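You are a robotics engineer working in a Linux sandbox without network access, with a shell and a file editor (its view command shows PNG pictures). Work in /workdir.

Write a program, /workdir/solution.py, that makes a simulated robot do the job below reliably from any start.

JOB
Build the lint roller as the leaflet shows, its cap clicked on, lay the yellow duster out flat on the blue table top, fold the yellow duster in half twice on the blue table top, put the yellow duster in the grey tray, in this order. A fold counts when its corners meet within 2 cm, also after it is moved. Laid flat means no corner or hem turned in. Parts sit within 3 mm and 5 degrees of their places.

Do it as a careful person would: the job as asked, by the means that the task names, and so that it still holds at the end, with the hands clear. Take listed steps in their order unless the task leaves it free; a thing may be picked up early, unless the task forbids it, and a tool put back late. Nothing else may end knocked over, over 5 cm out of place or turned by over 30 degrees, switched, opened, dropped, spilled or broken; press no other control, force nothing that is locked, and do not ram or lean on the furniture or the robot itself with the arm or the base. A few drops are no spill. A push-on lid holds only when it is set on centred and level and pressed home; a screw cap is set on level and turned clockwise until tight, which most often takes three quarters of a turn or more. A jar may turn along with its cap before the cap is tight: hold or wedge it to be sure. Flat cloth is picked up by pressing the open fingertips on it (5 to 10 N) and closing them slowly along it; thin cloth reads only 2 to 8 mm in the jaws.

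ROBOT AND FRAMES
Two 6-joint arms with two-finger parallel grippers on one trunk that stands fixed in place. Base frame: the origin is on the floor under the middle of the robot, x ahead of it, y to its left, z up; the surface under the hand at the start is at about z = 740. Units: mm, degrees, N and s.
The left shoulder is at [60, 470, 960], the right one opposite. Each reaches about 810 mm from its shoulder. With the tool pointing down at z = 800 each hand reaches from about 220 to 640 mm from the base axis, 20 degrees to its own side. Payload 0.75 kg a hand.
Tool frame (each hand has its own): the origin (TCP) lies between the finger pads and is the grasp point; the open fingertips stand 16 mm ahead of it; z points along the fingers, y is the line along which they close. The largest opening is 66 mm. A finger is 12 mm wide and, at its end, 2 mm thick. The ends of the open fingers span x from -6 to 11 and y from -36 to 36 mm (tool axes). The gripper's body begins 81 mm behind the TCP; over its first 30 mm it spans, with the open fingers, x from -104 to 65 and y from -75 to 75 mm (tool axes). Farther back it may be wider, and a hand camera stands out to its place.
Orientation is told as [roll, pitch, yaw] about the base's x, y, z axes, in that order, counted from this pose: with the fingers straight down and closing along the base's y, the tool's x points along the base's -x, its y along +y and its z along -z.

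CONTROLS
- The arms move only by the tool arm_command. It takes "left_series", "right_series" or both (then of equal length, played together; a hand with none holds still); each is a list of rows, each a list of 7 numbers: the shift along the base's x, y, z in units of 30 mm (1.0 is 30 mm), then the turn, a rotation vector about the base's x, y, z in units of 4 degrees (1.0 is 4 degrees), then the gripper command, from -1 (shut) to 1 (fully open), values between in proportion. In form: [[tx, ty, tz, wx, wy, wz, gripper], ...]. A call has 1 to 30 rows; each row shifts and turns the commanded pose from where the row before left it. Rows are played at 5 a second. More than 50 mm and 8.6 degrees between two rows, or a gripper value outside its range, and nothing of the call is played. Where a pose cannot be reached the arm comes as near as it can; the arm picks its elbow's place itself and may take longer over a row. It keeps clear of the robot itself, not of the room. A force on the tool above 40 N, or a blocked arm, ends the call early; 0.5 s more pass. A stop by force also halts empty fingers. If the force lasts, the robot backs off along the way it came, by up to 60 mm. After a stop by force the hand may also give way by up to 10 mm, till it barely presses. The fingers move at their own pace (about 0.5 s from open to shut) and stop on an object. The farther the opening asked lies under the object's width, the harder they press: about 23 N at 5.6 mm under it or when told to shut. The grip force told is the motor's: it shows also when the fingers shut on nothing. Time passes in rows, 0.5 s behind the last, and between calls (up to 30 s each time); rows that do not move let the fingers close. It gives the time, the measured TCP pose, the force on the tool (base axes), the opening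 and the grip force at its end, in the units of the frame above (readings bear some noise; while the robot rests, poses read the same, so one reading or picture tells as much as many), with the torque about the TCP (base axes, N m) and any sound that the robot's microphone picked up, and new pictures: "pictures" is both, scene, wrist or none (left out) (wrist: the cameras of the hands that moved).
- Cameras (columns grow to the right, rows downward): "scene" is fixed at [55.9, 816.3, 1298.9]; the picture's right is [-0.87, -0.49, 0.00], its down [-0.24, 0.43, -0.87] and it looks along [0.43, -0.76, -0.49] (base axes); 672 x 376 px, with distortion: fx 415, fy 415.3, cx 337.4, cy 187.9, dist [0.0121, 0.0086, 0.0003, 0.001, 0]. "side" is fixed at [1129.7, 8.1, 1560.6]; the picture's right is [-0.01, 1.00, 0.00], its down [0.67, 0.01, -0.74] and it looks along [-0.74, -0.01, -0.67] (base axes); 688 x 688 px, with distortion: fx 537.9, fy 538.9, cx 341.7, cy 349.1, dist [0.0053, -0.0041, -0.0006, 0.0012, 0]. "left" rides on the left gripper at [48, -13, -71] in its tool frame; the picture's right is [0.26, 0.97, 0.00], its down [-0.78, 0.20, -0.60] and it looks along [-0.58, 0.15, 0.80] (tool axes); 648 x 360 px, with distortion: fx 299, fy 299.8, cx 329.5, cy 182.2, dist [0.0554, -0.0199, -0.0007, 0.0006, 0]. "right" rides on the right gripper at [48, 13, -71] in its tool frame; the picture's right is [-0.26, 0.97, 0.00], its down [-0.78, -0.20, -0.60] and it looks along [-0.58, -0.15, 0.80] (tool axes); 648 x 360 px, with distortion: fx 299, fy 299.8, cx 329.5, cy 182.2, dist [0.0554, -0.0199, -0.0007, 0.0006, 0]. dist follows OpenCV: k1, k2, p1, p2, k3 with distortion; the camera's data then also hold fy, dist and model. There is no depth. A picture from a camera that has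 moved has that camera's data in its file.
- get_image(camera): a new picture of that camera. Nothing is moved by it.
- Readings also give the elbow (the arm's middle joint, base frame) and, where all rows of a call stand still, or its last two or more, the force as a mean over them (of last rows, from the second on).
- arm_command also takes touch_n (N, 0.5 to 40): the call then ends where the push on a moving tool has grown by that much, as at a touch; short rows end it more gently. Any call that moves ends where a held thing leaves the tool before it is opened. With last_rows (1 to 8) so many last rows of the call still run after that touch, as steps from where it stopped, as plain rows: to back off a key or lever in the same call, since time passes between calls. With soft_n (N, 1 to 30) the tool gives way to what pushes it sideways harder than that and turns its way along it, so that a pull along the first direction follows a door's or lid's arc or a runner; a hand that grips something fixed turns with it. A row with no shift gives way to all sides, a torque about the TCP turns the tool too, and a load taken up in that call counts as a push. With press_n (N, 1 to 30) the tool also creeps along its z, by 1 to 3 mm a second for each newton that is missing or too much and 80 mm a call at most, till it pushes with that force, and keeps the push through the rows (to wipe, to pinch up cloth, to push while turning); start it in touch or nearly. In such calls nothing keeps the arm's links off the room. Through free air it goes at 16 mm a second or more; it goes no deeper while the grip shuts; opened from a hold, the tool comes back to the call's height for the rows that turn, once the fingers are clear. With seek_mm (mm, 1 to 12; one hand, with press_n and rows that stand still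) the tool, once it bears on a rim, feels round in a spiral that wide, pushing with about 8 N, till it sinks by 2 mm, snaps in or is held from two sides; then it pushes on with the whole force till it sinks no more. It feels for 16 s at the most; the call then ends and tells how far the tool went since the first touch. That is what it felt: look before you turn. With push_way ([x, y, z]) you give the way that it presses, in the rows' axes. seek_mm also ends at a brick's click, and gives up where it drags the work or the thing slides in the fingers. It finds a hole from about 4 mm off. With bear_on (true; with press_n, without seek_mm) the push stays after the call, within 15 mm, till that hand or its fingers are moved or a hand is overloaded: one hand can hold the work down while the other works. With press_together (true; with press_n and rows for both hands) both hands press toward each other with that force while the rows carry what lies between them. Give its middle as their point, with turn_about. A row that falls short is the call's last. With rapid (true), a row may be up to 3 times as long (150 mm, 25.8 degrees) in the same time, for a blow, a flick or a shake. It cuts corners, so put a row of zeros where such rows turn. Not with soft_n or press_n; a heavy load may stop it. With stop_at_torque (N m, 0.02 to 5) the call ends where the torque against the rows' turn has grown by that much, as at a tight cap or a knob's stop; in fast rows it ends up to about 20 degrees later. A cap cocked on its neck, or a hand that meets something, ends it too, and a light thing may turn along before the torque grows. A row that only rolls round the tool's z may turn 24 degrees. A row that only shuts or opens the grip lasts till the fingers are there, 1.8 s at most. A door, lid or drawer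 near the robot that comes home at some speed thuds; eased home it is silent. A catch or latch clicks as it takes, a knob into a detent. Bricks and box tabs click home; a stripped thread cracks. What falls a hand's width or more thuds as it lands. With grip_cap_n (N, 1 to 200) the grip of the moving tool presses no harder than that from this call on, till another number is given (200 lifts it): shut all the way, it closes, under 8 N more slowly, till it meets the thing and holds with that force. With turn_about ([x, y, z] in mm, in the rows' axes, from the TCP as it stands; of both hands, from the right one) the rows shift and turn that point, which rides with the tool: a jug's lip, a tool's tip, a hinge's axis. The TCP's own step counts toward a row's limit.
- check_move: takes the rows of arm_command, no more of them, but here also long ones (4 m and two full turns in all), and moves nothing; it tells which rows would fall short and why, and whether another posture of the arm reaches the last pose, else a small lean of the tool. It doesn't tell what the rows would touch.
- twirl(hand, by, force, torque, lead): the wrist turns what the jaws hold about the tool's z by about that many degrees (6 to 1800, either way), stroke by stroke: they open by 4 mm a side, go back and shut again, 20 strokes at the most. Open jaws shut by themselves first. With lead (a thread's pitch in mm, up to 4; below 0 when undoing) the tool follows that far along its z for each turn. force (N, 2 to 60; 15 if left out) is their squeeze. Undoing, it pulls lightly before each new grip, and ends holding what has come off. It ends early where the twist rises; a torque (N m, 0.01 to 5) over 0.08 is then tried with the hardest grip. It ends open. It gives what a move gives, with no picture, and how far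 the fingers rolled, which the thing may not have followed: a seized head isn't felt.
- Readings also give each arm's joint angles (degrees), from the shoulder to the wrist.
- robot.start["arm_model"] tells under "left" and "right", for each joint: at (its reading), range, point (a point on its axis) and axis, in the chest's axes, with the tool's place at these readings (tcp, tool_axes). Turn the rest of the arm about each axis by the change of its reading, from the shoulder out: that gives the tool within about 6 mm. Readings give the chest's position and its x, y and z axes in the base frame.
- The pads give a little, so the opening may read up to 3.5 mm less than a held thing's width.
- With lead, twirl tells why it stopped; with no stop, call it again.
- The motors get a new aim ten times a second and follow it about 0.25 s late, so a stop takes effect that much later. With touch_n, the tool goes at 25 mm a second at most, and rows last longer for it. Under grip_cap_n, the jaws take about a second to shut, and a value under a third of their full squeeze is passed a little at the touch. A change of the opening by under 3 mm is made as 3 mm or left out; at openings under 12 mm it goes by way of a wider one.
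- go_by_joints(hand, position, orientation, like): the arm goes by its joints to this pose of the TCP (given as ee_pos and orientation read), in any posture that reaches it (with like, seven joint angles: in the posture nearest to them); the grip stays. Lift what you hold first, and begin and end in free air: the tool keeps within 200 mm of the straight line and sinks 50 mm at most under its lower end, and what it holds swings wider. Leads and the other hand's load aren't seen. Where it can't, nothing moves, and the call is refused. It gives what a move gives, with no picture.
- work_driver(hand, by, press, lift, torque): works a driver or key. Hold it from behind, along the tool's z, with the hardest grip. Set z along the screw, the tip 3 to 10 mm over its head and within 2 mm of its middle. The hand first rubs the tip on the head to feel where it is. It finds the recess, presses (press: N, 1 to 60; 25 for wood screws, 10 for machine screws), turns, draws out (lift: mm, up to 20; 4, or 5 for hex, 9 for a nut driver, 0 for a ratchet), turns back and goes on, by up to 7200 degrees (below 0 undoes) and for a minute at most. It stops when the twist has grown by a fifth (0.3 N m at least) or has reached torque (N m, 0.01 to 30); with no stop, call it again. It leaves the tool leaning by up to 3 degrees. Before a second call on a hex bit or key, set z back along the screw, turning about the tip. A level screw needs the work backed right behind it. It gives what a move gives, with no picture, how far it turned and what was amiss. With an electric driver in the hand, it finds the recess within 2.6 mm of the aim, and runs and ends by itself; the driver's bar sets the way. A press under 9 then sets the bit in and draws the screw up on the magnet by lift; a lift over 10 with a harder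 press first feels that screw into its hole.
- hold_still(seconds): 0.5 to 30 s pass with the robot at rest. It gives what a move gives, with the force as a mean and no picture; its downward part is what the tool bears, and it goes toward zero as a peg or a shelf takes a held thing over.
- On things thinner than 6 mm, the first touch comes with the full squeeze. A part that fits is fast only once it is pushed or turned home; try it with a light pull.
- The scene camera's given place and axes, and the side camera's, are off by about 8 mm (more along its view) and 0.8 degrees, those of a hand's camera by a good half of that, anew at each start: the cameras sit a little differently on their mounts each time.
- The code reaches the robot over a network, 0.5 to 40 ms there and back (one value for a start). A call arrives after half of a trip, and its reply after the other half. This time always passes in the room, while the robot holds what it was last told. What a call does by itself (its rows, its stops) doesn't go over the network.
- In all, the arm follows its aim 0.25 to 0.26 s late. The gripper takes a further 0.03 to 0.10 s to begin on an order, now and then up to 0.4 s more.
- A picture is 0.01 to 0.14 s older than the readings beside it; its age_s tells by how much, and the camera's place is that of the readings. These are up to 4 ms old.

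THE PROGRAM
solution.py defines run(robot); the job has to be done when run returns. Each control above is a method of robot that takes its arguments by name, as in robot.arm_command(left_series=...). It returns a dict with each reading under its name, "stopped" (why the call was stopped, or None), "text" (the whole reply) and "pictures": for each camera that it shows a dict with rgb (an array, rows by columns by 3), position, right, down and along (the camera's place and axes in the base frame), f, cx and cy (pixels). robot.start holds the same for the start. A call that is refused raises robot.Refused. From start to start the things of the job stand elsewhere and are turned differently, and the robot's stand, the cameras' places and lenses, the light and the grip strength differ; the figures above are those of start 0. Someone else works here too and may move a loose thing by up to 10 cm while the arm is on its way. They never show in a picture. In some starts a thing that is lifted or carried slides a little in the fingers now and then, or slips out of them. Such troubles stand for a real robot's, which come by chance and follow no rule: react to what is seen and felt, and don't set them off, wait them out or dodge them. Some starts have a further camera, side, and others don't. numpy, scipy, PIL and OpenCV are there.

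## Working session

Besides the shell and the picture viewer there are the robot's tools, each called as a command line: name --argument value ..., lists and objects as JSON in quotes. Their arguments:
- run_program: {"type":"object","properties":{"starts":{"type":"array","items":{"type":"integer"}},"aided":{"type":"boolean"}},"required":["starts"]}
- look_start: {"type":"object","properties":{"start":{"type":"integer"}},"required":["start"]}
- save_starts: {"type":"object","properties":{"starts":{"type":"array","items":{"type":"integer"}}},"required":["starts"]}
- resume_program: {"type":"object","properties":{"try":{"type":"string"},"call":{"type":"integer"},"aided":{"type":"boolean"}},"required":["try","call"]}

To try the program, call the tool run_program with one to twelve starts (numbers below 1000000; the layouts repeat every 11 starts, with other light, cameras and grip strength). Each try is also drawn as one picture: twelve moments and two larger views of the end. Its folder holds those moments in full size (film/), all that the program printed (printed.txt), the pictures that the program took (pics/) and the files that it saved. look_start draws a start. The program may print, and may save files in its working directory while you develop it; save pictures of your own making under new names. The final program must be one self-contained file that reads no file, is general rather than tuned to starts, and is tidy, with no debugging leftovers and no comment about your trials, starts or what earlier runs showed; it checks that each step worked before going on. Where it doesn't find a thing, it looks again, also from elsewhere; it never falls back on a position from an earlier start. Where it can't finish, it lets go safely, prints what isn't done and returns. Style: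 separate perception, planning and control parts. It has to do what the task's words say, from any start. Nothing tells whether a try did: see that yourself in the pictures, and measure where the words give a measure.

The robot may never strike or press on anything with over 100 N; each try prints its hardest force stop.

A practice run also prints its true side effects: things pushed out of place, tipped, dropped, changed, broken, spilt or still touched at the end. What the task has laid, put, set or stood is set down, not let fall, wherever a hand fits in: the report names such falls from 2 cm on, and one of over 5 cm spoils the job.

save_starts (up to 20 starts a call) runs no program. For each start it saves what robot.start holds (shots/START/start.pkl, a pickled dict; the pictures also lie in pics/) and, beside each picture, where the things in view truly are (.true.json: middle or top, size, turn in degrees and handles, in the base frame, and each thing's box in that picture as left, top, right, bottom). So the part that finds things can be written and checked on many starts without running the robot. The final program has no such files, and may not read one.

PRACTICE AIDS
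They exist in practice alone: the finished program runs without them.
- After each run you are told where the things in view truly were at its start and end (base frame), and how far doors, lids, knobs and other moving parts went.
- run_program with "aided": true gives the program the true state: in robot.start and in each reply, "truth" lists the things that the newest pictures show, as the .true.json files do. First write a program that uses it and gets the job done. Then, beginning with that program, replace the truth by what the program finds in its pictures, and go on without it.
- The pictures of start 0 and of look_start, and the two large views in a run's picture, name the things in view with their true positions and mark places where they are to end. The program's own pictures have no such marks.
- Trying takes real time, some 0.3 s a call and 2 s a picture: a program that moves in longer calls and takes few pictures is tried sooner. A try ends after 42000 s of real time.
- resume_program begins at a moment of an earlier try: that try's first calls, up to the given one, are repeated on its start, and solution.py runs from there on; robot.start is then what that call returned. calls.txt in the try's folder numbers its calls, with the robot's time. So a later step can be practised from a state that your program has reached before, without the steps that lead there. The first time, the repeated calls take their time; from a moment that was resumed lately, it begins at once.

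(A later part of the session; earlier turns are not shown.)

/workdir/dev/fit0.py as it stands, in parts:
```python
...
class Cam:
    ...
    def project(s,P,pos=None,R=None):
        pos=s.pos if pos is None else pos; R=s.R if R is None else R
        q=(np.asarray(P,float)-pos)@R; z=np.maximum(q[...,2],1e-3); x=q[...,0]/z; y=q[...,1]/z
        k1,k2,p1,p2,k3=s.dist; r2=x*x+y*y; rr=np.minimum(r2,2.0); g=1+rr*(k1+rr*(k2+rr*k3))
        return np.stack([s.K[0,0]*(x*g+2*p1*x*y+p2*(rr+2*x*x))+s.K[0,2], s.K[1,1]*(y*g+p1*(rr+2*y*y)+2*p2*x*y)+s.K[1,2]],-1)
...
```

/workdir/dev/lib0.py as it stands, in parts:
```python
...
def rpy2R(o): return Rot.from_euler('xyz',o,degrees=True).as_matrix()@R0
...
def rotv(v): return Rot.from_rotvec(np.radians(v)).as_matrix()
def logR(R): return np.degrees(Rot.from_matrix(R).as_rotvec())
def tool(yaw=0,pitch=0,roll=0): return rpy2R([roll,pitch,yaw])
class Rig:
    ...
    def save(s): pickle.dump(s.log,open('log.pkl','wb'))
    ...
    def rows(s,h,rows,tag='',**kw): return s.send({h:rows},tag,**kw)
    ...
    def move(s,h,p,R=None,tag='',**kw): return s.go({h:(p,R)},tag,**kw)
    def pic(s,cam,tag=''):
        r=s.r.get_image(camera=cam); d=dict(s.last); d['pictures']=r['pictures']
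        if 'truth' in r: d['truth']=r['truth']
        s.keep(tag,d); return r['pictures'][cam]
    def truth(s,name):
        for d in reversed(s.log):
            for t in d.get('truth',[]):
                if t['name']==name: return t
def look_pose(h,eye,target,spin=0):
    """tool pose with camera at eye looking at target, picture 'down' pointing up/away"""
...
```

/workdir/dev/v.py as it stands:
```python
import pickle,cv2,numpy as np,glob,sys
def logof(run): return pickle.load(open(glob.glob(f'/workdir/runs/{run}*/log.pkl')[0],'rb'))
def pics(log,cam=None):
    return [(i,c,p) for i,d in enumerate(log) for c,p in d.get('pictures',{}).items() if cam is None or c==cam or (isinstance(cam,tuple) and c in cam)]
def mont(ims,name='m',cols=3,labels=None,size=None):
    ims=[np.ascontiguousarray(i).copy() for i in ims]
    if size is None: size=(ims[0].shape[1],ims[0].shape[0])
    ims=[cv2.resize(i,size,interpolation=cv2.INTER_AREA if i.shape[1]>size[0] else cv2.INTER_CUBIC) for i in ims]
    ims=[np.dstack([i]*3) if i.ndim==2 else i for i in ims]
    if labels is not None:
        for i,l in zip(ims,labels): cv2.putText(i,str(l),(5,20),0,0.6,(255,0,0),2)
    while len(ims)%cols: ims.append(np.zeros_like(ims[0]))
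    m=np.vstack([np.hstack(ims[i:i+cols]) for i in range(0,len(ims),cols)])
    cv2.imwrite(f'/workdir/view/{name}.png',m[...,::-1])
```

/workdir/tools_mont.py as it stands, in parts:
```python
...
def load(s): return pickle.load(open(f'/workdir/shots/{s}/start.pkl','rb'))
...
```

```bash
cd /workdir/dev; cat > kin0.py <<'EOF'
import numpy as np
from lib0 import *
def chain(model,q):
    pts=np.array(model['point'])+[0,0,960]; ax=np.array(model['axis']); dq=np.array(q)-model['at']
    R=np.eye(3); t=np.zeros(3); P=[];A=[]
    for i in (0,1,3,4,5,6):
        a=R@ax[i]; a/=np.linalg.norm(a); p=R@pts[i]+t; P.append(p); A.append(a)
        Q=rotv(a*dq[i]); R=Q@R; t=Q@(t-p)+p
    return np.array(P),np.array(A),R@(np.array(model['tcp'])+[0,0,960])+t,R@np.array(model['tool_axes']).T
EOF
cat > cal3.py <<'EOF'
from v import *; from kin0 import *
np.set_printoptions(suppress=True,linewidth=200,precision=2)
D,out=pickle.load(open('cal2.pkl','rb'))
for run,o in zip(('003_start0','003_start4','003_start7'),out):
    model=logof(run)[0]['arm_model']
    for h in ('left','right'):
        C=[c for c in o if c['h']==h]; rows=[]
        for c in C:
            q=c['d'][h+'_joint angles']; P,A,t,R=chain(model[h],q)
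            if run=='003_start0' and c['i']%5==0: print('fk err',t-c['d'][h+'_ee_pos'],logR(R@rpy2R(c['d'][h+'_orientation']).T))
            J=np.vstack([np.cross(A,c['p0']-P).T*np.pi/180,A.T])
            Jm=np.zeros((6,6)); Jm[:3,:3]=R; Jm[3:,3:]=R
            e=np.r_[c['pos']-c['p0'],logR(c['R']@c['R0'].T)]
            rows.append((J,Jm,e,c['cov']*4+np.diag([.3**2]*3+[.03**2]*3),q,c['i'],P,A,t,R))
        n=len(rows); sig=np.r_[[1.5]*6,[3]*3,[.35]*3]; sj=np.array([.3,.3,.3,.5,.5,.5])
        H=np.diag(1/sig**2); g=np.zeros(12)
        for J,Jm,e,cov,*_ in rows:
            W=np.linalg.inv(cov+J@np.diag(sj**2)@J.T); B=np.hstack([J,Jm]); H+=B.T@W@B; g+=B.T@W@e
        x=np.linalg.solve(H,g); print(run,h,'joint',x[:6],'mount',x[6:],'sd',np.sqrt(np.diag(np.linalg.inv(H))))
        prev=None
        if h=='left':
          for J,Jm,e,cov,q,i,P,A,t,R in rows:
            r=e-np.hstack([J,Jm])@x; S=np.diag(sj**2); dq=S@J.T@np.linalg.solve(cov+J@S@J.T,r)
            q=np.array(q)[[0,1,3,4,5,6]]
            tau=np.array([A[k]@np.cross(t-110*R[:,2]-P[k],[0,0,-1.]) for k in range(6)])
            if run!='003_start4': print(i,np.round(q).astype(int),np.round(q-prev).astype(int) if prev is not None else '', 'dq',dq,'tau',np.round(tau).astype(int)[1:],'rest',np.abs(r-J@dq)[:3].max().round(1)); 
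            prev=q
EOF
python3 cal3.py
```

```text
fk err [ 0.22 -0.04 -0.31] [ 0.08  0.04 -0.04]
fk err [-0.12 -0.19  0.28] [-0.03 -0.04  0.04]
fk err [ 0.07 -0.17  0.17] [ 0.01 -0.06 -0.07]
fk err [ 0.03 -0.21  0.14] [-0.03 -0.12 -0.02]
fk err [ 0.06 -0.03  0.21] [-0.01 -0.03  0.07]
003_start0 left joint [-0.42  0.24 -0.11  0.63  0.84 -1.79] mount [-3.59 -1.66 -5.56 -0.1   0.02  0.12] sd [0.1  0.15 0.18 0.19 0.25 0.36 0.88 0.76 0.64 0.18 0.2  0.34]
0 [40  3 89  0 89 39]  dq [ 0.02 -0.03  0.01  0.    0.08  0.05] tau [375 298   0  -2   0] rest 0.0
1 [40 -1 89  0 93 39] [ 0 -5  0  0  4  0] dq [ 0.06  0.03 -0.1  -0.03  0.16  0.08] tau [351 299   0  -1   0] rest 0.1
6 [39 -2 88  0 94 39] [0 0 0 0 0 0] dq [ 0.1   0.04 -0.12 -0.05  0.18  0.09] tau [350 299   0  -1   0] rest 0.2
7 [ 31  25  56   0 100  31] [ -8  26 -33   0   6  -8] dq [ 0.03  0.03 -0.13  0.02  0.07  0.01] tau [474 295   0  -1   0] rest 0.3
8 [31 25 68  0 88 31] [  0   0  13   0 -12   0] dq [ 0.03  0.04 -0.12  0.01  0.06 -0.02] tau [477 298   0  -2   0] rest 0.1
9 [34 18 80  0 82 33] [ 3 -7 12  0 -5  3] dq [-0.    0.04 -0.08  0.06  0.06 -0.08] tau [445 295   0  -1   0] rest 0.1
10 [ 43   2 102 -15  62  48] [ 10 -16  22 -15 -21  15] dq [-0.19  0.05  0.01  0.21 -0.12 -0.39] tau [383 312  20  20   0] rest 0.2
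13 [31 24 69  1 88  1] [-12  22 -34  16  26 -48] dq [-0.01  0.11 -0.12  0.04  0.03  0.03] tau [474 299  -1   0   0] rest 1.7
14 [ 31  24  68   1  89 -29] [  0   1  -1   0   1 -30] dq [-0.1   0.12 -0.2   0.07  0.08 -0.15] tau [477 298  -2  -1   0] rest 0.3
15 [31 25 68  0 88 61] [ 0  0  0 -1 -1 90] dq [ 0.16  0.13 -0.2  -0.08  0.06  0.18] tau [479 300   1   0   0] rest 0.1
16 [ 27  43  28  11 125  34] [ -4  19 -39  11  37 -27] dq [ 0.14 -0.07 -0.13 -0.08  0.14  0.13] tau [508 259 -13 -24   0] rest 0.3
17 [ 33  19  71  11 107  37] [  6 -25  42   0 -18   2] dq [ 0.09 -0.17  0.09 -0.04  0.02  0.09] tau [428 275 -16 -24   0] rest 0.2
18 [ 26  10  83   0 107  -3] [ -8  -9  12 -11   0 -39] dq [-0.05 -0.1   0.04 -0.07  0.1  -0.01] tau [379 270   0 -30   0] rest 0.1
19 [ 43  32  47  14 113  48] [ 17  23 -35  14   6  51] dq [ 0.11 -0.13 -0.   -0.06  0.11  0.14] tau [486 274 -19 -19   0] rest 0.1
20 [ 39  32  46  11 126  27] [ -4  -1  -1  -3  12 -21] dq [ 0.07 -0.1  -0.03 -0.11  0.16  0.09] tau [466 257 -13 -35   0] rest 0.0
21 [46 11 94 -6 71 29] [  7 -21  48 -17 -54   2] dq [-0.12 -0.11  0.15  0.07 -0.08 -0.19] tau [411 296   9   6   0] rest 0.1
22 [36  9 98 16 67 14] [-10  -2   4  22  -5 -15] dq [ 0.04 -0.03  0.21  0.08 -0.22 -0.07] tau [403 297 -21   8   0] rest 0.1
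23 [ 46   0 125  -4  29  31] [ 10  -8  26 -20 -38  17] dq [-0.02  0.38  0.02 -0.14 -0.44  0.2 ] tau [347 285   3  39   0] rest 0.1
25 [49  9 95  6 80 16] [  3   9 -30  10  50 -14] dq [-0.13 -0.17  0.29  0.08 -0.11 -0.19] tau [392 285  -8  -6   0] rest 0.3
26 [ 40  -6 114   5  77   7] [ -9 -15  18   0  -2  -9] dq [-0.09 -0.09  0.21 -0.02 -0.07 -0.02] tau [308 278  -8  -8   0] rest 0.1
27 [ 20 -24 121   8  80 -13] [-20 -18   7   2   3 -20] dq [-0.15  0.05  0.2   0.1  -0.16 -0.17] tau [235 302 -12   4   0] rest 0.2
fk err [ 0.47 -0.15  0.14] [ 0.07 -0.03 -0.02]
003_start0 right joint [-1.3  -0.32  0.13  2.03  1.12  2.53] mount [ 5.51  3.03 -0.83  0.1  -0.12  0.12] sd [0.25 0.22 0.35 0.39 0.43 0.45 1.14 1.82 1.29 0.31 0.3  0.34]
003_start4 left joint [ 0.14 -0.08 -0.29 -0.35  0.29 -0.5 ] mount [ 1.57 -2.89 -5.9  -0.14  0.06  0.05] sd [0.11 0.16 0.21 0.2  0.26 0.37 0.94 0.79 0.71 0.18 0.21 0.34]
003_start4 right joint [ 0.49 -0.05 -0.48 -0.93 -0.41  1.57] mount [-0.12 -0.84  3.51  0.09  0.04  0.09] sd [0.29 0.28 0.53 0.42 0.51 0.48 1.53 2.14 1.72 0.31 0.3  0.34]
003_start7 left joint [-0.42 -0.34  0.28  1.67 -1.19 -0.07] mount [ 1.24 -5.19 -0.11  0.02 -0.3   0.06] sd [0.09 0.13 0.14 0.19 0.22 0.36 0.71 0.67 0.68 0.19 0.16 0.34]
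0 [52 16 75  0 89 52]  dq [ 0.07  0.03  0.08 -0.01 -0.17  0.04] tau [440 298   0  -2   0] rest 0.1
1 [39 -1 88  0 94 39] [-13 -18  12   0   4 -12] dq [ 0.1   0.03 -0.23  0.05  0.21  0.11] tau [352 300  -1   0   0] rest 0.6
6 [39 -2 88  0 94 39] [0 0 0 0 0 0] dq [ 0.11 -0.   -0.19  0.02  0.15  0.09] tau [350 300  -1   0   0] rest 0.5
7 [ 40  48  14   0 119  40] [  0  49 -74   0  25   1] dq [-0.01  0.07 -0.03 -0.04 -0.11 -0.06] tau [525 263   0   0   0] rest 1.5
8 [40 38 46  0 97 40] [  0 -10  32   0 -22   0] dq [-0.12 -0.01  0.13  0.08 -0.09 -0.15] tau [528 296   0  -2   0] rest 0.1
9 [43 29 63  0 89 43] [ 3 -9 17  0 -8  3] dq [-0.01  0.02  0.01  0.01  0.01 -0.02] tau [496 298  -1  -1   0] rest 0.0
10 [ 53  14  87 -17  68  57] [ 10 -16  24 -17 -20  14] dq [ 0.03  0.04 -0.08 -0.06  0.14 -0.02] tau [441 313  24  16   0] rest 0.1
11 [ 46  23  72 -15  71  48] [ -8  10 -15   2   3  -9] dq [-0.09  0.02 -0.02  0.04  0.08 -0.33] tau [492 320  21  20   0] rest 0.1
13 [40 36 47  1 97 10] [ -6  13 -25  16  26 -38] dq [-0.08  0.08  0.06  0.06 -0.07 -0.05] tau [523 297  -1  -1   0] rest 0.0
14 [ 40  37  47   1  98 -20] [  0   0  -1   0   0 -30] dq [-0.03  0.01  0.24  0.01 -0.13 -0.04] tau [524 297  -2  -1   0] rest 0.5
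15 [40 37 48  0 96 70] [ 0  0  1 -2 -2 90] dq [-0.14 -0.09  0.31  0.04 -0.26 -0.16] tau [526 298   0  -1   0] rest 0.3
16 [ 38  52  14   8 121  57] [ -2  15 -33   8  25 -13] dq [-0.13  0.06 -0.03  0.05 -0.16 -0.08] tau [535 263 -10 -10   0] rest 0.4
17 [45 24 66  8 98 60] [  7 -28  51   0 -23   3] dq [-0.08 -0.02  0.14  0.09 -0.18 -0.07] tau [464 290 -12 -10   0] rest 0.2
18 [37 12 83  3 96 22] [ -8 -12  17  -4  -2 -38] dq [ 0.05  0.07 -0.11  0.07  0.05  0.07] tau [402 283  -5 -16   0] rest 0.2
19 [ 52  51  16   9 118  71] [ 15  39 -67   6  22  49] dq [-0.06  0.07  0.06  0.   -0.23 -0.08] tau [538 268 -12  -7   0] rest 0.8
20 [ 47  41  30  10 126  43] [ -5 -10  14   0   8 -29] dq [-0.02  0.09  0.07  0.13 -0.21  0.09] tau [499 257 -12 -25   0] rest 0.2
21 [ 55  17  87 -12  68  48] [  8 -24  58 -22 -58   5] dq [ 0.09  0.08 -0.09 -0.09  0.11  0.1 ] tau [448 302  17  11   0] rest 0.1
22 [46 13 94 10 58 34] [ -8  -4   7  22 -10 -14] dq [ 0.03 -0.01  0.   -0.13 -0.07  0.06] tau [435 309 -13  22   0] rest 0.0
23 [ 58   8 118 -28  26  70] [ 12  -5  24 -38 -32  36] dq [ 0.08  0.09 -0.16 -0.22  0.29  0.13] tau [388 286  15  34   0] rest 0.3
25 [ 49   1 106   4  69  24] [ -9  -7 -12  32  43 -46] dq [ 0.2  -0.02 -0.02 -0.08 -0.01  0.24] tau [356 291  -5   5   0] rest 0.1
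26 [ 38 -14 123   4  69  13] [-11 -15  16   1   0 -11] dq [ 0.17 -0.21 -0.    0.    0.1   0.2 ] tau [273 287  -6   3   0] rest 0.1
27 [ 12 -32 128  10  75 -14] [-26 -18   5   6   6 -26] dq [-0.17 -0.41 -0.13  0.13  0.42 -0.08] tau [205 312 -16  13   0] rest 0.1
003_start7 right joint [ 0.24  0.03 -0.19 -0.12  0.1  -3.72] mount [-3.72  1.15  2.38 -0.05  0.11 -0.23] sd [0.26 0.28 0.42 0.38 0.44 0.45 0.88 2.13 1.37 0.3  0.31 0.34]
```

```bash
cd /workdir/dev; cat >> kin0.py <<'EOF'
def Rx(a): return rotv([a,0,0])
def Ry(a): return rotv([0,a,0])
def Rz(a): return rotv([0,0,a])
RT=np.array([[0,0,1],[0,1,0],[-1,0,0.]])
UP=np.hypot(60,300); BEND=np.degrees(np.arctan2(60,300)); FORE=300.; HAND=199.75
def fk(h,q):
    s=1 if h=='right' else -1; S=np.array([60,-470*s,960.])
    A=Rz(s*q[0]); E=S+A@Ry(q[1])@[60,0,300]; B=A@Ry(q[1]+q[2]-90); W=E+B@[FORE,0,0]
    R=B@Rx(s*q[3])@Ry(q[4])@Rx(s*q[5])@RT
    return W+HAND*R[:,2],R
def ik(h,p,R):
    s=1 if h=='right' else -1; S=np.array([60,-470*s,960.]); w=np.array(p)-HAND*R[:,2]-S
    q0=np.degrees(np.arctan2(w[1],w[0])); r=np.hypot(w[0],w[1]); d=np.linalg.norm(w)
    if d>UP+FORE-.01: return None
    el=np.degrees(np.arctan2(w[2],r)); a=np.degrees(np.arccos((UP**2+d*d-FORE**2)/(2*UP*d))); b=np.degrees(np.arccos((FORE**2+d*d-UP**2)/(2*FORE*d)))
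    q1=90-el-a-BEND; pitch=b-el; M=(Rz(q0)@Ry(pitch)).T@R@RT.T
    q4=np.degrees(np.arccos(np.clip(M[0,0],-1,1))); q3=np.degrees(np.arctan2(M[1,0],-M[2,0])); q5=np.degrees(np.arctan2(M[0,1],M[0,2]))
    return np.array([s*q0,q1,pitch+90-q1,s*q3,q4,s*q5])
EOF
python3 -c "
from v import *; from kin0 import *
np.set_printoptions(suppress=True,linewidth=200,precision=2)
for run in ('003_start0','003_start4'):
  L=logof(run); prev=None
  for i,d in enumerate(L[:18]):
    h='left'; q=np.array(d[h+'_joint angles'])[[0,1,3,4,5,6]]; p,R=fk(h,q); qc=ik(h,*d['cmd'][h])
    if i>6: print(i,np.abs(p-d[h+'_ee_pos']).max().round(2),q,'move',np.round(q-prev),'lag',qc-q, d['left_mean force'])
    prev=q
"
cd ..; cat > solution.py <<'EOF'
import sys; sys.path.insert(0,'/workdir/dev')
sys.stdout=open('out.txt','w',buffering=1)
from lib0 import *
def run(robot):
    g=Rig(robot); L='left'; R='right'
    c=np.array(g.truth('yellow duster')['own_corners'][2]); m=np.array(g.truth('yellow duster')['centre'])
    def cl(): print('   ',g.truth('yellow duster'))
    g.move(L,*look_pose(L,np.array([300,200,1020.]),[380,-150,880]),'obs')
    d=(m-c)[:2]; d/=np.linalg.norm(d); t=c[:2]+d*15; yaw=np.degrees(np.arctan2(d[1],d[0]))
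    g.move(R,[*t,900],tool(yaw),'over',grip=0.3,pictures='wrist')
    g.move(R,[*t,790],None,'over',pictures='wrist')
    g.move(R,[*t,765],None,'over',pictures='wrist',step=15)
    g.rows(R,[[0,0,0,0,0,0,.3]]*8,'press',press_n=7,pictures='wrist')
    g.rows(R,[[0,0,0,0,0,0,x] for x in np.linspace(.3,-1,10)]+[[0,0,0,0,0,0,-1]]*2,'close',press_n=7,pictures='wrist')
    g.move(R,[*t,800],None,'lift',pictures='wrist',step=15); cl()
    g.move(R,[400,-120,950],None,'lift',pictures='wrist'); g.pic(L); g.pic('side'); cl()
    g.move(R,[380,-150,1130],tool(50,-40),'lift',pictures='wrist'); g.pic(L); g.pic('side'); cl()
    g.move(R,[380,-150,1200],tool(50,-70),'lift',pictures='wrist'); g.pic(L); g.pic('side'); cl()
    g.save()
EOF
```

```text
7 0.35 [ 31.1  24.6  55.8   0.1 100.   31.1] move [ -8.  26. -33.   0.   6.  -8.] lag [-0.24  0.73 -1.55 -0.1   0.42 -0.24] [-8.64, 4.57, -4.15]
8 0.24 [30.9 24.7 68.4  0.1 87.9 30.7] move [ -0.   0.  13.   0. -12.  -0.] lag [-0.04 -0.49 -0.85 -0.1   0.33  0.16] [8.22, -5.46, 1.38]
9 0.46 [33.5 18.  80.4  0.1 82.5 33.2] move [ 3. -7. 12.  0. -5.  3.] lag [ 0.01 -0.74 -0.2  -0.1   0.04  0.31] [8.5, -4.8, 0.69]
10 0.46 [ 43.2   2.2 102.4 -15.3  61.9  48.5] move [ 10. -16.  22. -15. -21.  15.] lag [-0.09 -0.87 -0.08 -0.    0.43  0.08] [5.26, -4.88, 0.7]
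11 0.57 [ 35.9  12.7  87.9 -12.8  63.6  39.9] move [ -7.  10. -14.   2.   2.  -9.] lag [-0.26  0.09 -0.79  0.01  0.59 -0.28] [-5.97, 4.26, -1.87]
12 0.7 [30.9 11.7 90.1  0.4 59.3  0.7] move [ -5.  -1.   2.  13.  -4. -39.] lag [ 0.1  -1.02 -0.03 -0.8  -0.05  0.45] [6.34, -4.6, 0.29]
13 0.39 [30.8 23.7 68.7  0.7 87.8  0.6] move [ -0.  12. -21.   0.  28.  -0.] lag [ 0.06  0.51 -1.15 -0.7   0.43  0.26] [-8.04, 4.18, -2.31]
14 0.44 [ 30.6  24.5  67.7   1.   88.6 -29.4] move [ -0.   1.  -1.   0.   1. -30.] lag [ 0.26 -0.29 -0.15 -1.   -0.37  0.26] [-1.96, 0.49, -0.1]
15 0.41 [30.9 24.6 67.7 -0.4 87.8 60.7] move [ 0.  0.  0. -1. -1. 90.] lag [-0.04 -0.39 -0.15  0.4   0.43  0.16] [3.99, -1.67, 2.21]Traceback (most recent call last):
  File "<string>", line 8, in <module>
    if i>6: print(i,np.abs(p-d[h+'_ee_pos']).max().round(2),q,'move',np.round(q-prev),'lag',qc-q, d['left_mean force'])
                                                                                                  ~^^^^^^^^^^^^^^^^^^^
KeyError: 'left_mean force'
```

run_program --starts '[0]' --aided true

```text
start 0: the program ran to its end; ended at 21 s after 16 calls; force stops 0; side effects: none; picture: runs/004_start0/film.png
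truly, at the start (base frame, mm): roller drum middle [359.0, 143.0, 784.0], turned 127.0 degrees; bearing ring middle [234.0, 122.0, 746.0], turned 3.0 degrees; fresh lint roll middle [332.0, 284.0, 790.0], turned -126.0 degrees; roller cover middle [460.0, 396.0, 802.0], turned -13.0 degrees; roller end cap middle [259.0, 361.0, 749.0], turned 2.0 degrees; yellow duster middle [444.0, -84.0, 762.0], its own corners [[485.0, 10.0, 771.0], [437.0, -81.0, 741.0], [375.0, -159.0, 743.0], [514.0, -82.0, 759.0]], 18% lying open; blue table top top [560.0, -45.0, 740.0], turned -90.0 degrees; tray top [390.0, -390.0, 744.0], turned -90.0 degrees; lint roller handle middle [490.0, 225.0, 849.0], turned -90.0 degrees; grey tray middle [390.0, -390.0, 755.0], turned -90.0 degrees; leaflet middle [701.0, 298.0, 873.0], turned -74.0 degrees
truly, at the end (base frame, mm): roller drum middle [359.0, 143.0, 784.0], turned 127.0 degrees; bearing ring middle [234.0, 122.0, 746.0], turned 3.0 degrees; fresh lint roll middle [332.0, 284.0, 790.0], turned -126.0 degrees; roller cover middle [460.0, 396.0, 802.0], turned -13.0 degrees; roller end cap middle [259.0, 361.0, 749.0], turned 2.0 degrees; yellow duster middle [441.0, -82.0, 761.0], its own corners [[486.0, 9.0, 770.0], [437.0, -81.0, 741.0], [364.0, -146.0, 741.0], [513.0, -87.0, 762.0]], 18% lying open; blue table top top [560.0, -45.0, 740.0], turned -90.0 degrees; tray top [390.0, -390.0, 744.0], turned -90.0 degrees; lint roller handle middle [490.0, 225.0, 849.0], turned -90.0 degrees; leaflet middle [701.0, 298.0, 873.0], turned -74.0 degrees
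```

```bash
cd /workdir/dev; cut -c1-260 ../runs/004_start0/out.txt | grep -v "'name'"; python3 -c "
from v import *
L=logof('004_start0')
P=pics(L)[4:]
mont([p['rgb'] for i,c,p in P][:9],labels=[f'{i}{c}{L[i][\"tag\"]}' for i,c,p in P],size=(540,300))
"
```

```text
obs            l t=3.6 rt=2 [318.0, 122.1, 990.4] [8.3, -30.8, -94.4] F [-0.6, -1.3, 3.8] w 65.9 0.0 cmd [318.3 122.4 986. ]  
over           r t=5.7 rt=4 [383.1, -145.2, 905.1] [1.0, -0.2, 47.4] F [0.5, 2.1, 3.0] w 42.9 0.1 cmd [ 385.2 -148.   900. ]  
over           r t=7.0 rt=5 [382.8, -145.8, 797.9] [1.1, -0.3, 47.3] F [1.0, 0.9, 2.7] w 42.9 0.0 cmd [ 385.2 -148.   790. ]  
over           r t=8.2 rt=8 [382.5, -146.3, 771.8] [1.1, -0.4, 47.5] F [0.1, 1.5, 1.6] w 42.9 0.1 cmd [ 385.2 -148.   765. ]  
press          r t=10.3 rt=18 [384.0, -145.4, 758.1] [1.1, -0.8, 47.4] F [-1.07, -0.2, 6.59] w 42.9 0.1 cmd [ 384.  -145.4  758.1]  
close          r t=14.1 rt=35 [386.8, -147.6, 757.4] [1.0, -1.0, 47.3] F [-0.92, -1.4, 9.47] w 0.0 18.1 cmd [ 386.8 -147.6  757.4]  
lift           r t=15.4 rt=39 [380.8, -152.2, 783.8] [1.1, 0.8, 47.2] F [6.9, 5.8, -4.7] w 0.0 17.9 cmd [ 385.2 -148.   800. ]  
lift           r t=17.0 rt=41 [396.6, -123.2, 926.6] [1.1, 1.8, 47.2] F [0.6, -1.6, -3.7] w 0.0 18.1 cmd [ 400. -120.  950.]  
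lift           r t=19.0 rt=45 [379.7, -146.5, 1117.2] [0.5, -38.0, 50.1] F [6.1, 6.5, 3.4] w 0.0 17.6 cmd [ 380. -150. 1130.]  
lift           r t=20.8 rt=48 [380.5, -144.9, 1186.7] [0.4, -68.1, 50.0] F [3.8, 6.4, 3.1] w 0.0 18.2 cmd [ 380. -150. 1200.]  
```

View /workdir/view/m.png

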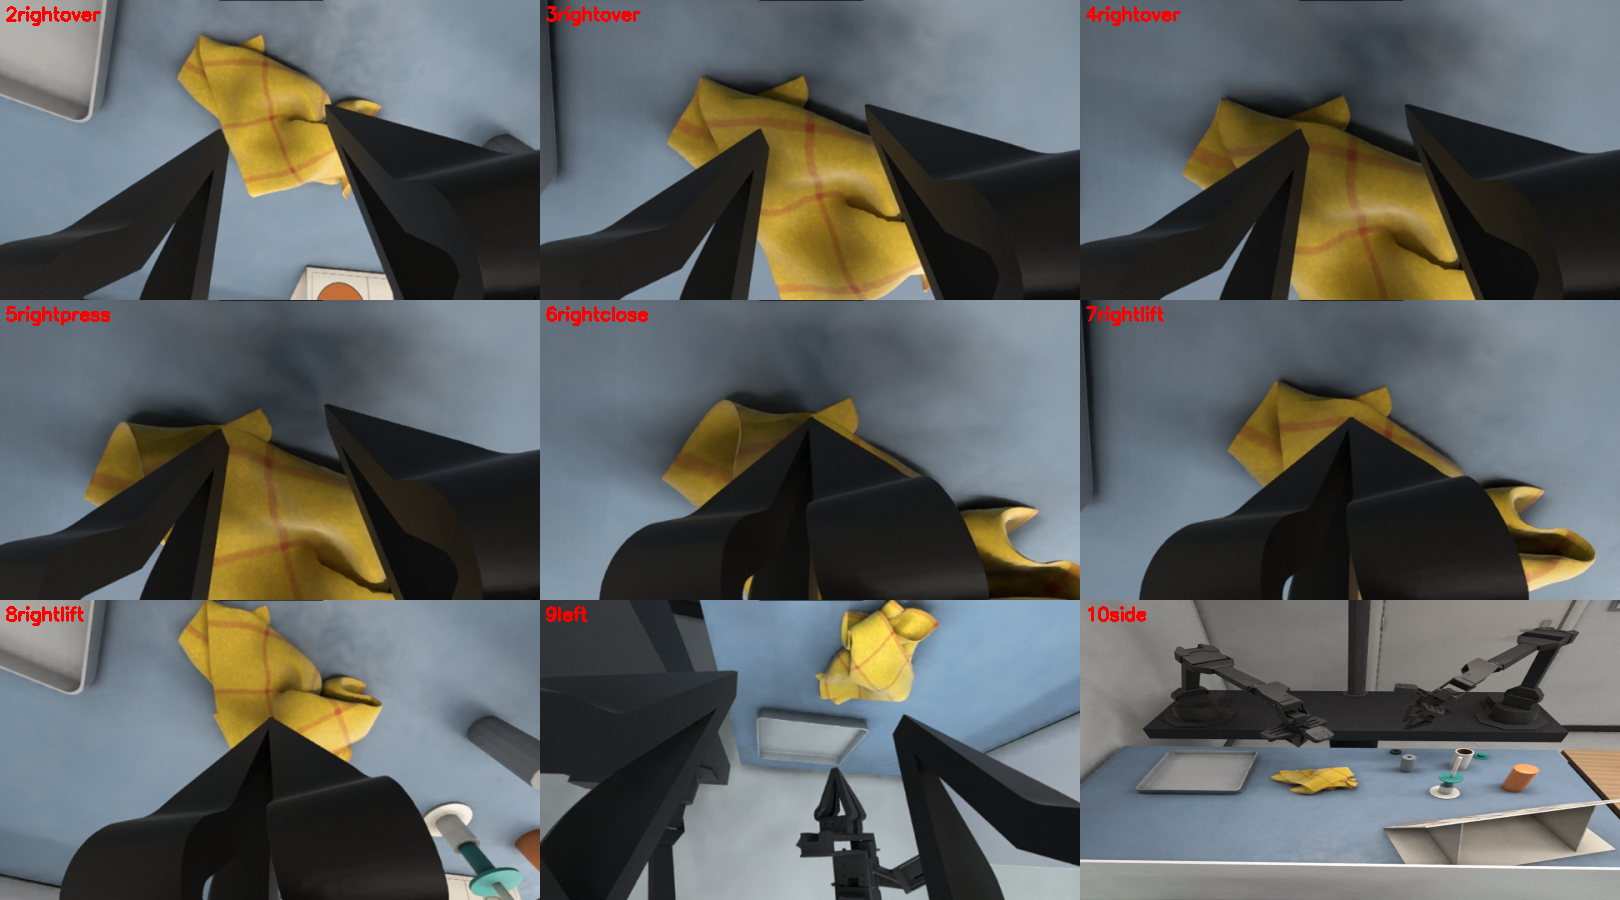

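```bash
cd /workdir; cat > solution.py <<'EOF'
import sys; sys.path.insert(0,'/workdir/dev')
sys.stdout=open('out.txt','w',buffering=1)
from lib0 import *
def run(robot):
    g=Rig(robot); L='left'; R='right'
    c=np.array(g.truth('yellow duster')['own_corners'][2]); m=np.array(g.truth('yellow duster')['centre'])
    def cl(): t=g.truth('yellow duster'); print('   ',t['own_corners'],t['lies_open'],t['top_z'])
    g.move(L,*look_pose(L,np.array([250,250,1000.]),[380,-150,1010]),'obs')
    t=np.array([408,-170.]); yaw=60
    g.move(R,[*t,900],tool(yaw),'over',grip=0.2)
    g.move(R,[*t,790],None,'over')
    g.move(R,[*t,768],None,'over',step=15)
    g.rows(R,[[0,0,0,0,0,0,.2]]*5,'press',press_n=7,pictures='wrist')
    g.rows(R,[[0,0,0,0,0,0,x] for x in np.linspace(.2,-1,8)]+[[0,0,0,0,0,0,-1]]*1,'close',press_n=7,pictures='wrist')
    g.move(R,[*t,800],None,'lift',pictures='wrist',step=15); cl()
    g.move(R,[400,-120,950],None,'lift',pictures='wrist'); g.pic(L); g.pic('side'); cl()
    g.move(R,[380,-150,1130],tool(50,-40),'lift'); g.pic(L); g.pic('side'); cl()
    g.move(R,[380,-150,1200],tool(50,-70),'lift',pictures='wrist'); g.pic(L); g.pic('side'); cl()
    g.move(R,[380,-150,1130],tool(50,-40),'down')
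    g.move(R,[500,-150,1100],tool(50,-40),'down')
    g.move(R,[500,-150,1030],tool(50,-40),'down')
    g.move(R,[280,-150,790],tool(50,0),'drag',step=20); g.pic(L); g.pic('side'); cl()
    g.move(R,None,None,'open',grip=1,hold=3)
    g.move(R,[330,-150,1050],tool(0,15),'up',pictures='wrist'); g.pic('side'); cl()
    g.save()
EOF
```

```text
(no output)
```

run_program --starts '[0]' --aided true

```text
start 0: the program ran to its end; ended at 34 s after 25 calls; force stops 0; side effects: none; picture: runs/005_start0/film.png
truly, at the start (base frame, mm): roller drum middle [359.0, 143.0, 784.0], turned 127.0 degrees; bearing ring middle [234.0, 122.0, 746.0], turned 3.0 degrees; fresh lint roll middle [332.0, 284.0, 790.0], turned -126.0 degrees; roller cover middle [460.0, 396.0, 802.0], turned -13.0 degrees; roller end cap middle [259.0, 361.0, 749.0], turned 2.0 degrees; yellow duster middle [444.0, -84.0, 762.0], its own corners [[485.0, 10.0, 771.0], [437.0, -81.0, 741.0], [375.0, -159.0, 743.0], [514.0, -82.0, 759.0]], 18% lying open; blue table top top [560.0, -45.0, 740.0], turned -90.0 degrees; tray top [390.0, -390.0, 744.0], turned -90.0 degrees; lint roller handle middle [490.0, 225.0, 849.0], turned -90.0 degrees; grey tray middle [390.0, -390.0, 755.0], turned -90.0 degrees; leaflet middle [701.0, 298.0, 873.0], turned -74.0 degrees
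truly, at the end (base frame, mm): roller drum middle [359.0, 143.0, 784.0], turned 127.0 degrees; bearing ring middle [234.0, 122.0, 746.0], turned 3.0 degrees; fresh lint roll middle [332.0, 284.0, 790.0], turned -126.0 degrees; roller cover middle [460.0, 396.0, 802.0], turned -13.0 degrees; roller end cap middle [259.0, 361.0, 749.0], turned 2.0 degrees; yellow duster middle [427.0, -148.0, 754.0], its own corners [[469.0, -129.0, 741.0], [517.0, -179.0, 741.0], [318.0, -82.0, 744.0], [450.0, -118.0, 778.0]], 34% lying open; blue table top top [560.0, -45.0, 740.0], turned -90.0 degrees; tray top [390.0, -390.0, 744.0], turned -90.0 degrees; lint roller handle middle [490.0, 225.0, 849.0], turned -90.0 degrees; grey tray middle [390.0, -390.0, 755.0], turned -90.0 degrees
```

```bash
cd /workdir/dev; cut -c1-200 ../runs/005_start0/out.txt; python3 -c "
from v import *
L=logof('005_start0')
P=pics(L)[4:]
def f(c,im): return im[::-1,::-1] if c!='side' else im[90:472,0:688]
P=[x for x in P if not (x[1]=='side' and x[0]<14)]
mont([f(c,p['rgb']) for i,c,p in P],labels=[f'{i}{c}{L[i][\"tag\"]}' for i,c,p in P],size=(540,300))
"
```

```text
obs            l t=3.8 rt=2 [277.2, 168.0, 1003.1] [19.2, -52.4, -97.1] F [-0.3, -0.8, 2.1] w 65.9 0.0 cmd [277.3 167.7 999.3]  
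over           r t=6.3 rt=4 [405.3, -166.3, 905.9] [1.3, -0.3, 59.9] F [0.4, 1.3, 2.5] w 40.0 0.0 cmd [ 408. -170.  900.]  
over           r t=7.6 rt=5 [405.0, -166.7, 798.0] [1.4, -0.3, 59.9] F [0.8, 3.0, 3.4] w 40.0 0.1 cmd [ 408. -170.  790.]  
over           r t=8.8 rt=7 [405.6, -168.0, 774.6] [1.4, -0.4, 59.9] F [1.1, 0.5, 3.1] w 40.0 0.1 cmd [ 408. -170.  768.]  
press          r t=10.3 rt=14 [405.9, -167.9, 759.5] [1.3, -0.5, 59.9] F [0.83, 1.92, 3.08] w 40.0 0.1 cmd [ 405.9 -167.9  759.5]  
close          r t=14.2 rt=33 [408.3, -168.3, 757.8] [1.1, -1.0, 59.9] F [-1.79, -1.41, 9.28] w 2.2 23.2 cmd [ 408.3 -168.3  757.8]  
lift           r t=15.6 rt=40 [402.1, -173.3, 783.5] [1.8, 0.8, 60.1] F [6.8, 4.4, -3.8] w 2.2 23.1 cmd [ 408. -170.  800.]  
    [[486.0, 7.0, 773.0], [437.0, -81.0, 741.0], [372.0, -150.0, 741.0], [508.0, -82.0, 767.0]] 0.18 803.0
lift           r t=17.1 rt=45 [396.6, -124.4, 926.0] [1.9, 1.8, 60.0] F [-1.0, -1.1, -2.9] w 2.2 23.0 cmd [ 400. -120.  950.]  
    [[489.0, -1.0, 772.0], [437.0, -81.0, 741.0], [339.0, -151.0, 771.0], [495.0, -92.0, 779.0]] 0.16 920.0
lift           r t=19.1 rt=53 [380.6, -147.6, 1116.9] [0.1, -37.9, 50.6] F [6.2, 6.7, 3.4] w 2.2 22.7 cmd [ 380. -150. 1130.]  
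    [[379.0, -138.0, 751.0], [454.0, -158.0, 766.0], [367.0, -97.0, 962.0], [433.0, -154.0, 965.0]] 0.12 1118.0
lift           r t=20.9 rt=61 [380.8, -146.0, 1186.3] [0.6, -68.1, 50.0] F [5.2, 4.9, 4.9] w 2.2 22.8 cmd [ 380. -150. 1200.]  
    [[384.0, -161.0, 837.0], [446.0, -176.0, 846.0], [403.0, -82.0, 1041.0], [430.0, -168.0, 1054.0]] 0.1 1200.0
down           r t=22.7 rt=68 [380.6, -153.5, 1116.8] [0.4, -38.5, 49.8] F [-4.0, -6.1, -4.1] w 2.2 22.8 cmd [ 380. -150. 1130.]  
down           r t=24.3 rt=72 [496.9, -152.7, 1083.7] [0.3, -38.1, 50.0] F [-8.9, -4.4, -4.8] w 2.2 23.2 cmd [ 500. -150. 1100.]  
down           r t=25.4 rt=76 [498.2, -152.9, 1024.3] [0.0, -38.9, 50.0] F [1.9, 0.1, 3.4] w 2.2 22.9 cmd [ 500. -150. 1030.]  
drag           r t=29.5 rt=90 [282.1, -152.3, 787.3] [0.2, 0.4, 50.0] F [1.9, 1.1, 3.0] w 2.2 22.7 cmd [ 280. -150.  790.]  
    [[469.0, -129.0, 741.0], [517.0, -179.0, 741.0], [319.0, -82.0, 743.0], [448.0, -118.0, 779.0]] 0.34 798.0
open           r t=31.4 rt=95 [280.5, -154.4, 786.0] [0.0, 0.9, 49.8] F [0.36, -0.37, 2.44] w 65.9 0.2 cmd [ 280. -150.  790.]  
up             r t=33.7 rt=97 [327.1, -148.2, 1039.2] [-0.9, 15.9, 0.5] F [-6.9, -8.0, -3.5] w 65.9 0.0 cmd [ 330. -150. 1050.]  
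    [[469.0, -129.0, 741.0], [517.0, -179.0, 741.0], [318.0, -82.0, 744.0], [450.0, -118.0, 778.0]] 0.34 798.0
```

View /workdir/view/m.png

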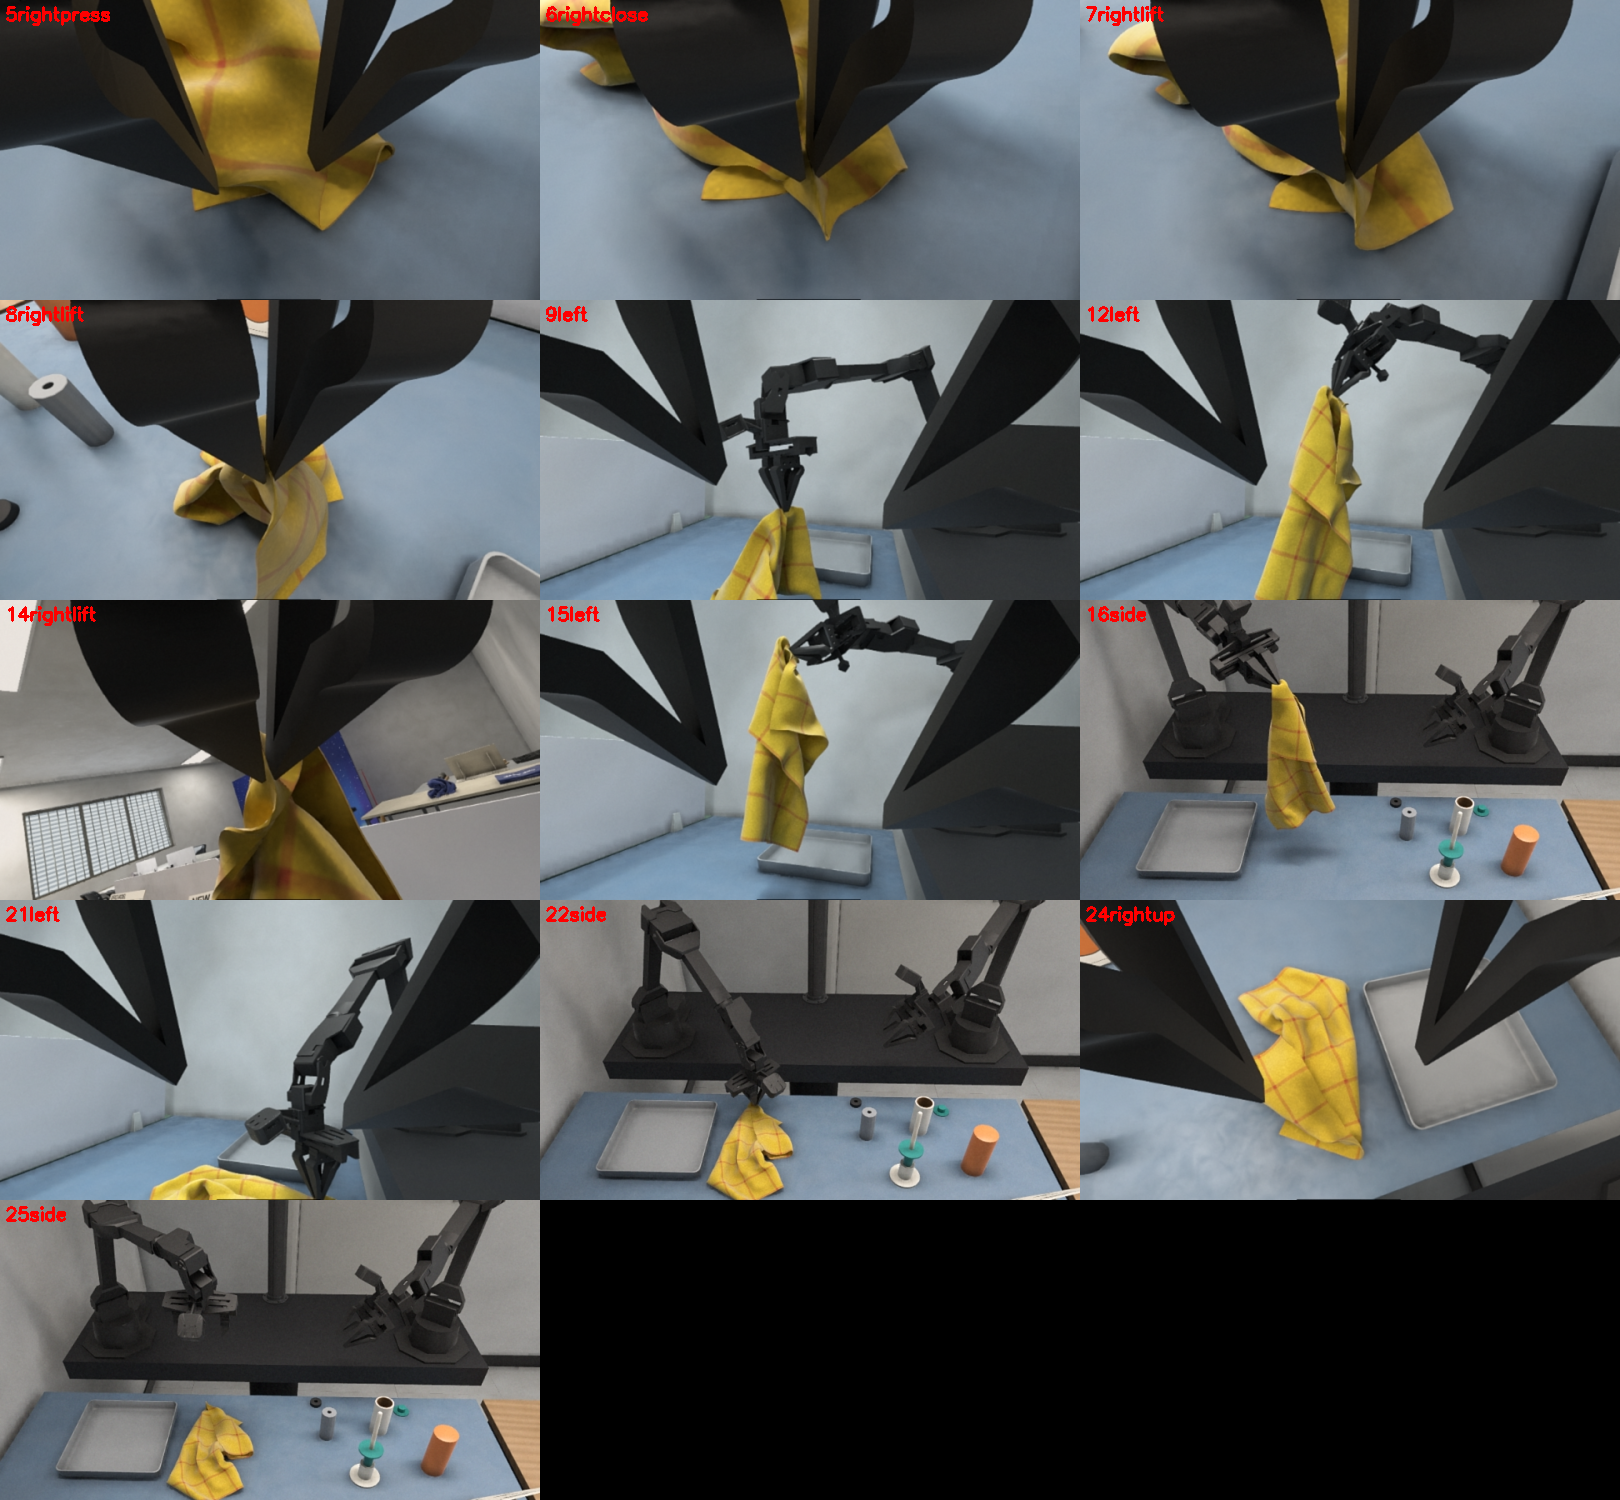

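```bash
cd /workdir/dev; python3 -c "
from v import *; from fit0 import *; from lib0 import *
L=logof('003_start4'); D,out=pickle.load(open('cal2.pkl','rb'))
ims=[]
for i in (1,2,3,4):
    p=L[i]['pictures']['right']; im=p['rgb'].astype(float)
    im=(255*(im/255)**0.55).astype(np.uint8)
    cam=Cam(p); t=np.array(L[i]['right_ee_pos']); R=rpy2R(L[i]['right_orientation']); w=L[i]['right_grip_width']
    print(w,(cam.pos-t)@R, (R.T@cam.R).T.round(4).tolist())
    cam.pos=cam.pos+R@[-0.12,-0.84,3.51]
    big=cv2.resize(im[40:300,130:530],None,fx=2.4,fy=2.4,interpolation=cv2.INTER_CUBIC)
    for sy in (-1,1):
        for x in (-6,6):
            for z in (16,0):
                u=(cam.project(t+R@[x,sy*w/2,z])-[130,40]+.5)*2.4-.5; cv2.circle(big,(int(round(u[0])),int(round(u[1]))),2,(255,0,0) if z else (0,255,0),-1)
    ims.append(big)
mont(ims,cols=2)
"; pip list 2>/dev/null | head -60; which gcc g++ cc clang
```

```text
66.0 [ 47.62202557  12.36752604 -71.52654738] [[-0.2573, 0.9663, 0.0022], [-0.7755, -0.2052, -0.5971], [-0.5766, -0.1553, 0.8021]]
49.9 [ 47.79703657  12.36728671 -71.60798499] [[-0.2571, 0.9664, 0.0004], [-0.7758, -0.2062, -0.5963], [-0.5762, -0.1536, 0.8027]]
33.0 [ 47.59756322  12.36798849 -71.70902898] [[-0.2572, 0.9664, 0.0003], [-0.7758, -0.2063, -0.5963], [-0.5762, -0.1536, 0.8027]]
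16.9 [ 47.69808529  12.49347178 -71.78680814] [[-0.2573, 0.9663, 0.0019], [-0.7757, -0.2054, -0.5967], [-0.5762, -0.1549, 0.8025]]which: no gcc in (/usr/local/sbin:/usr/local/bin:/usr/sbin:/usr/bin:/sbin:/bin)
which: no g++ in (/usr/local/sbin:/usr/local/bin:/usr/sbin:/usr/bin:/sbin:/bin)
which: no cc in (/usr/local/sbin:/usr/local/bin:/usr/sbin:/usr/bin:/sbin:/bin)
which: no clang in (/usr/local/sbin:/usr/local/bin:/usr/sbin:/usr/bin:/sbin:/bin)
```

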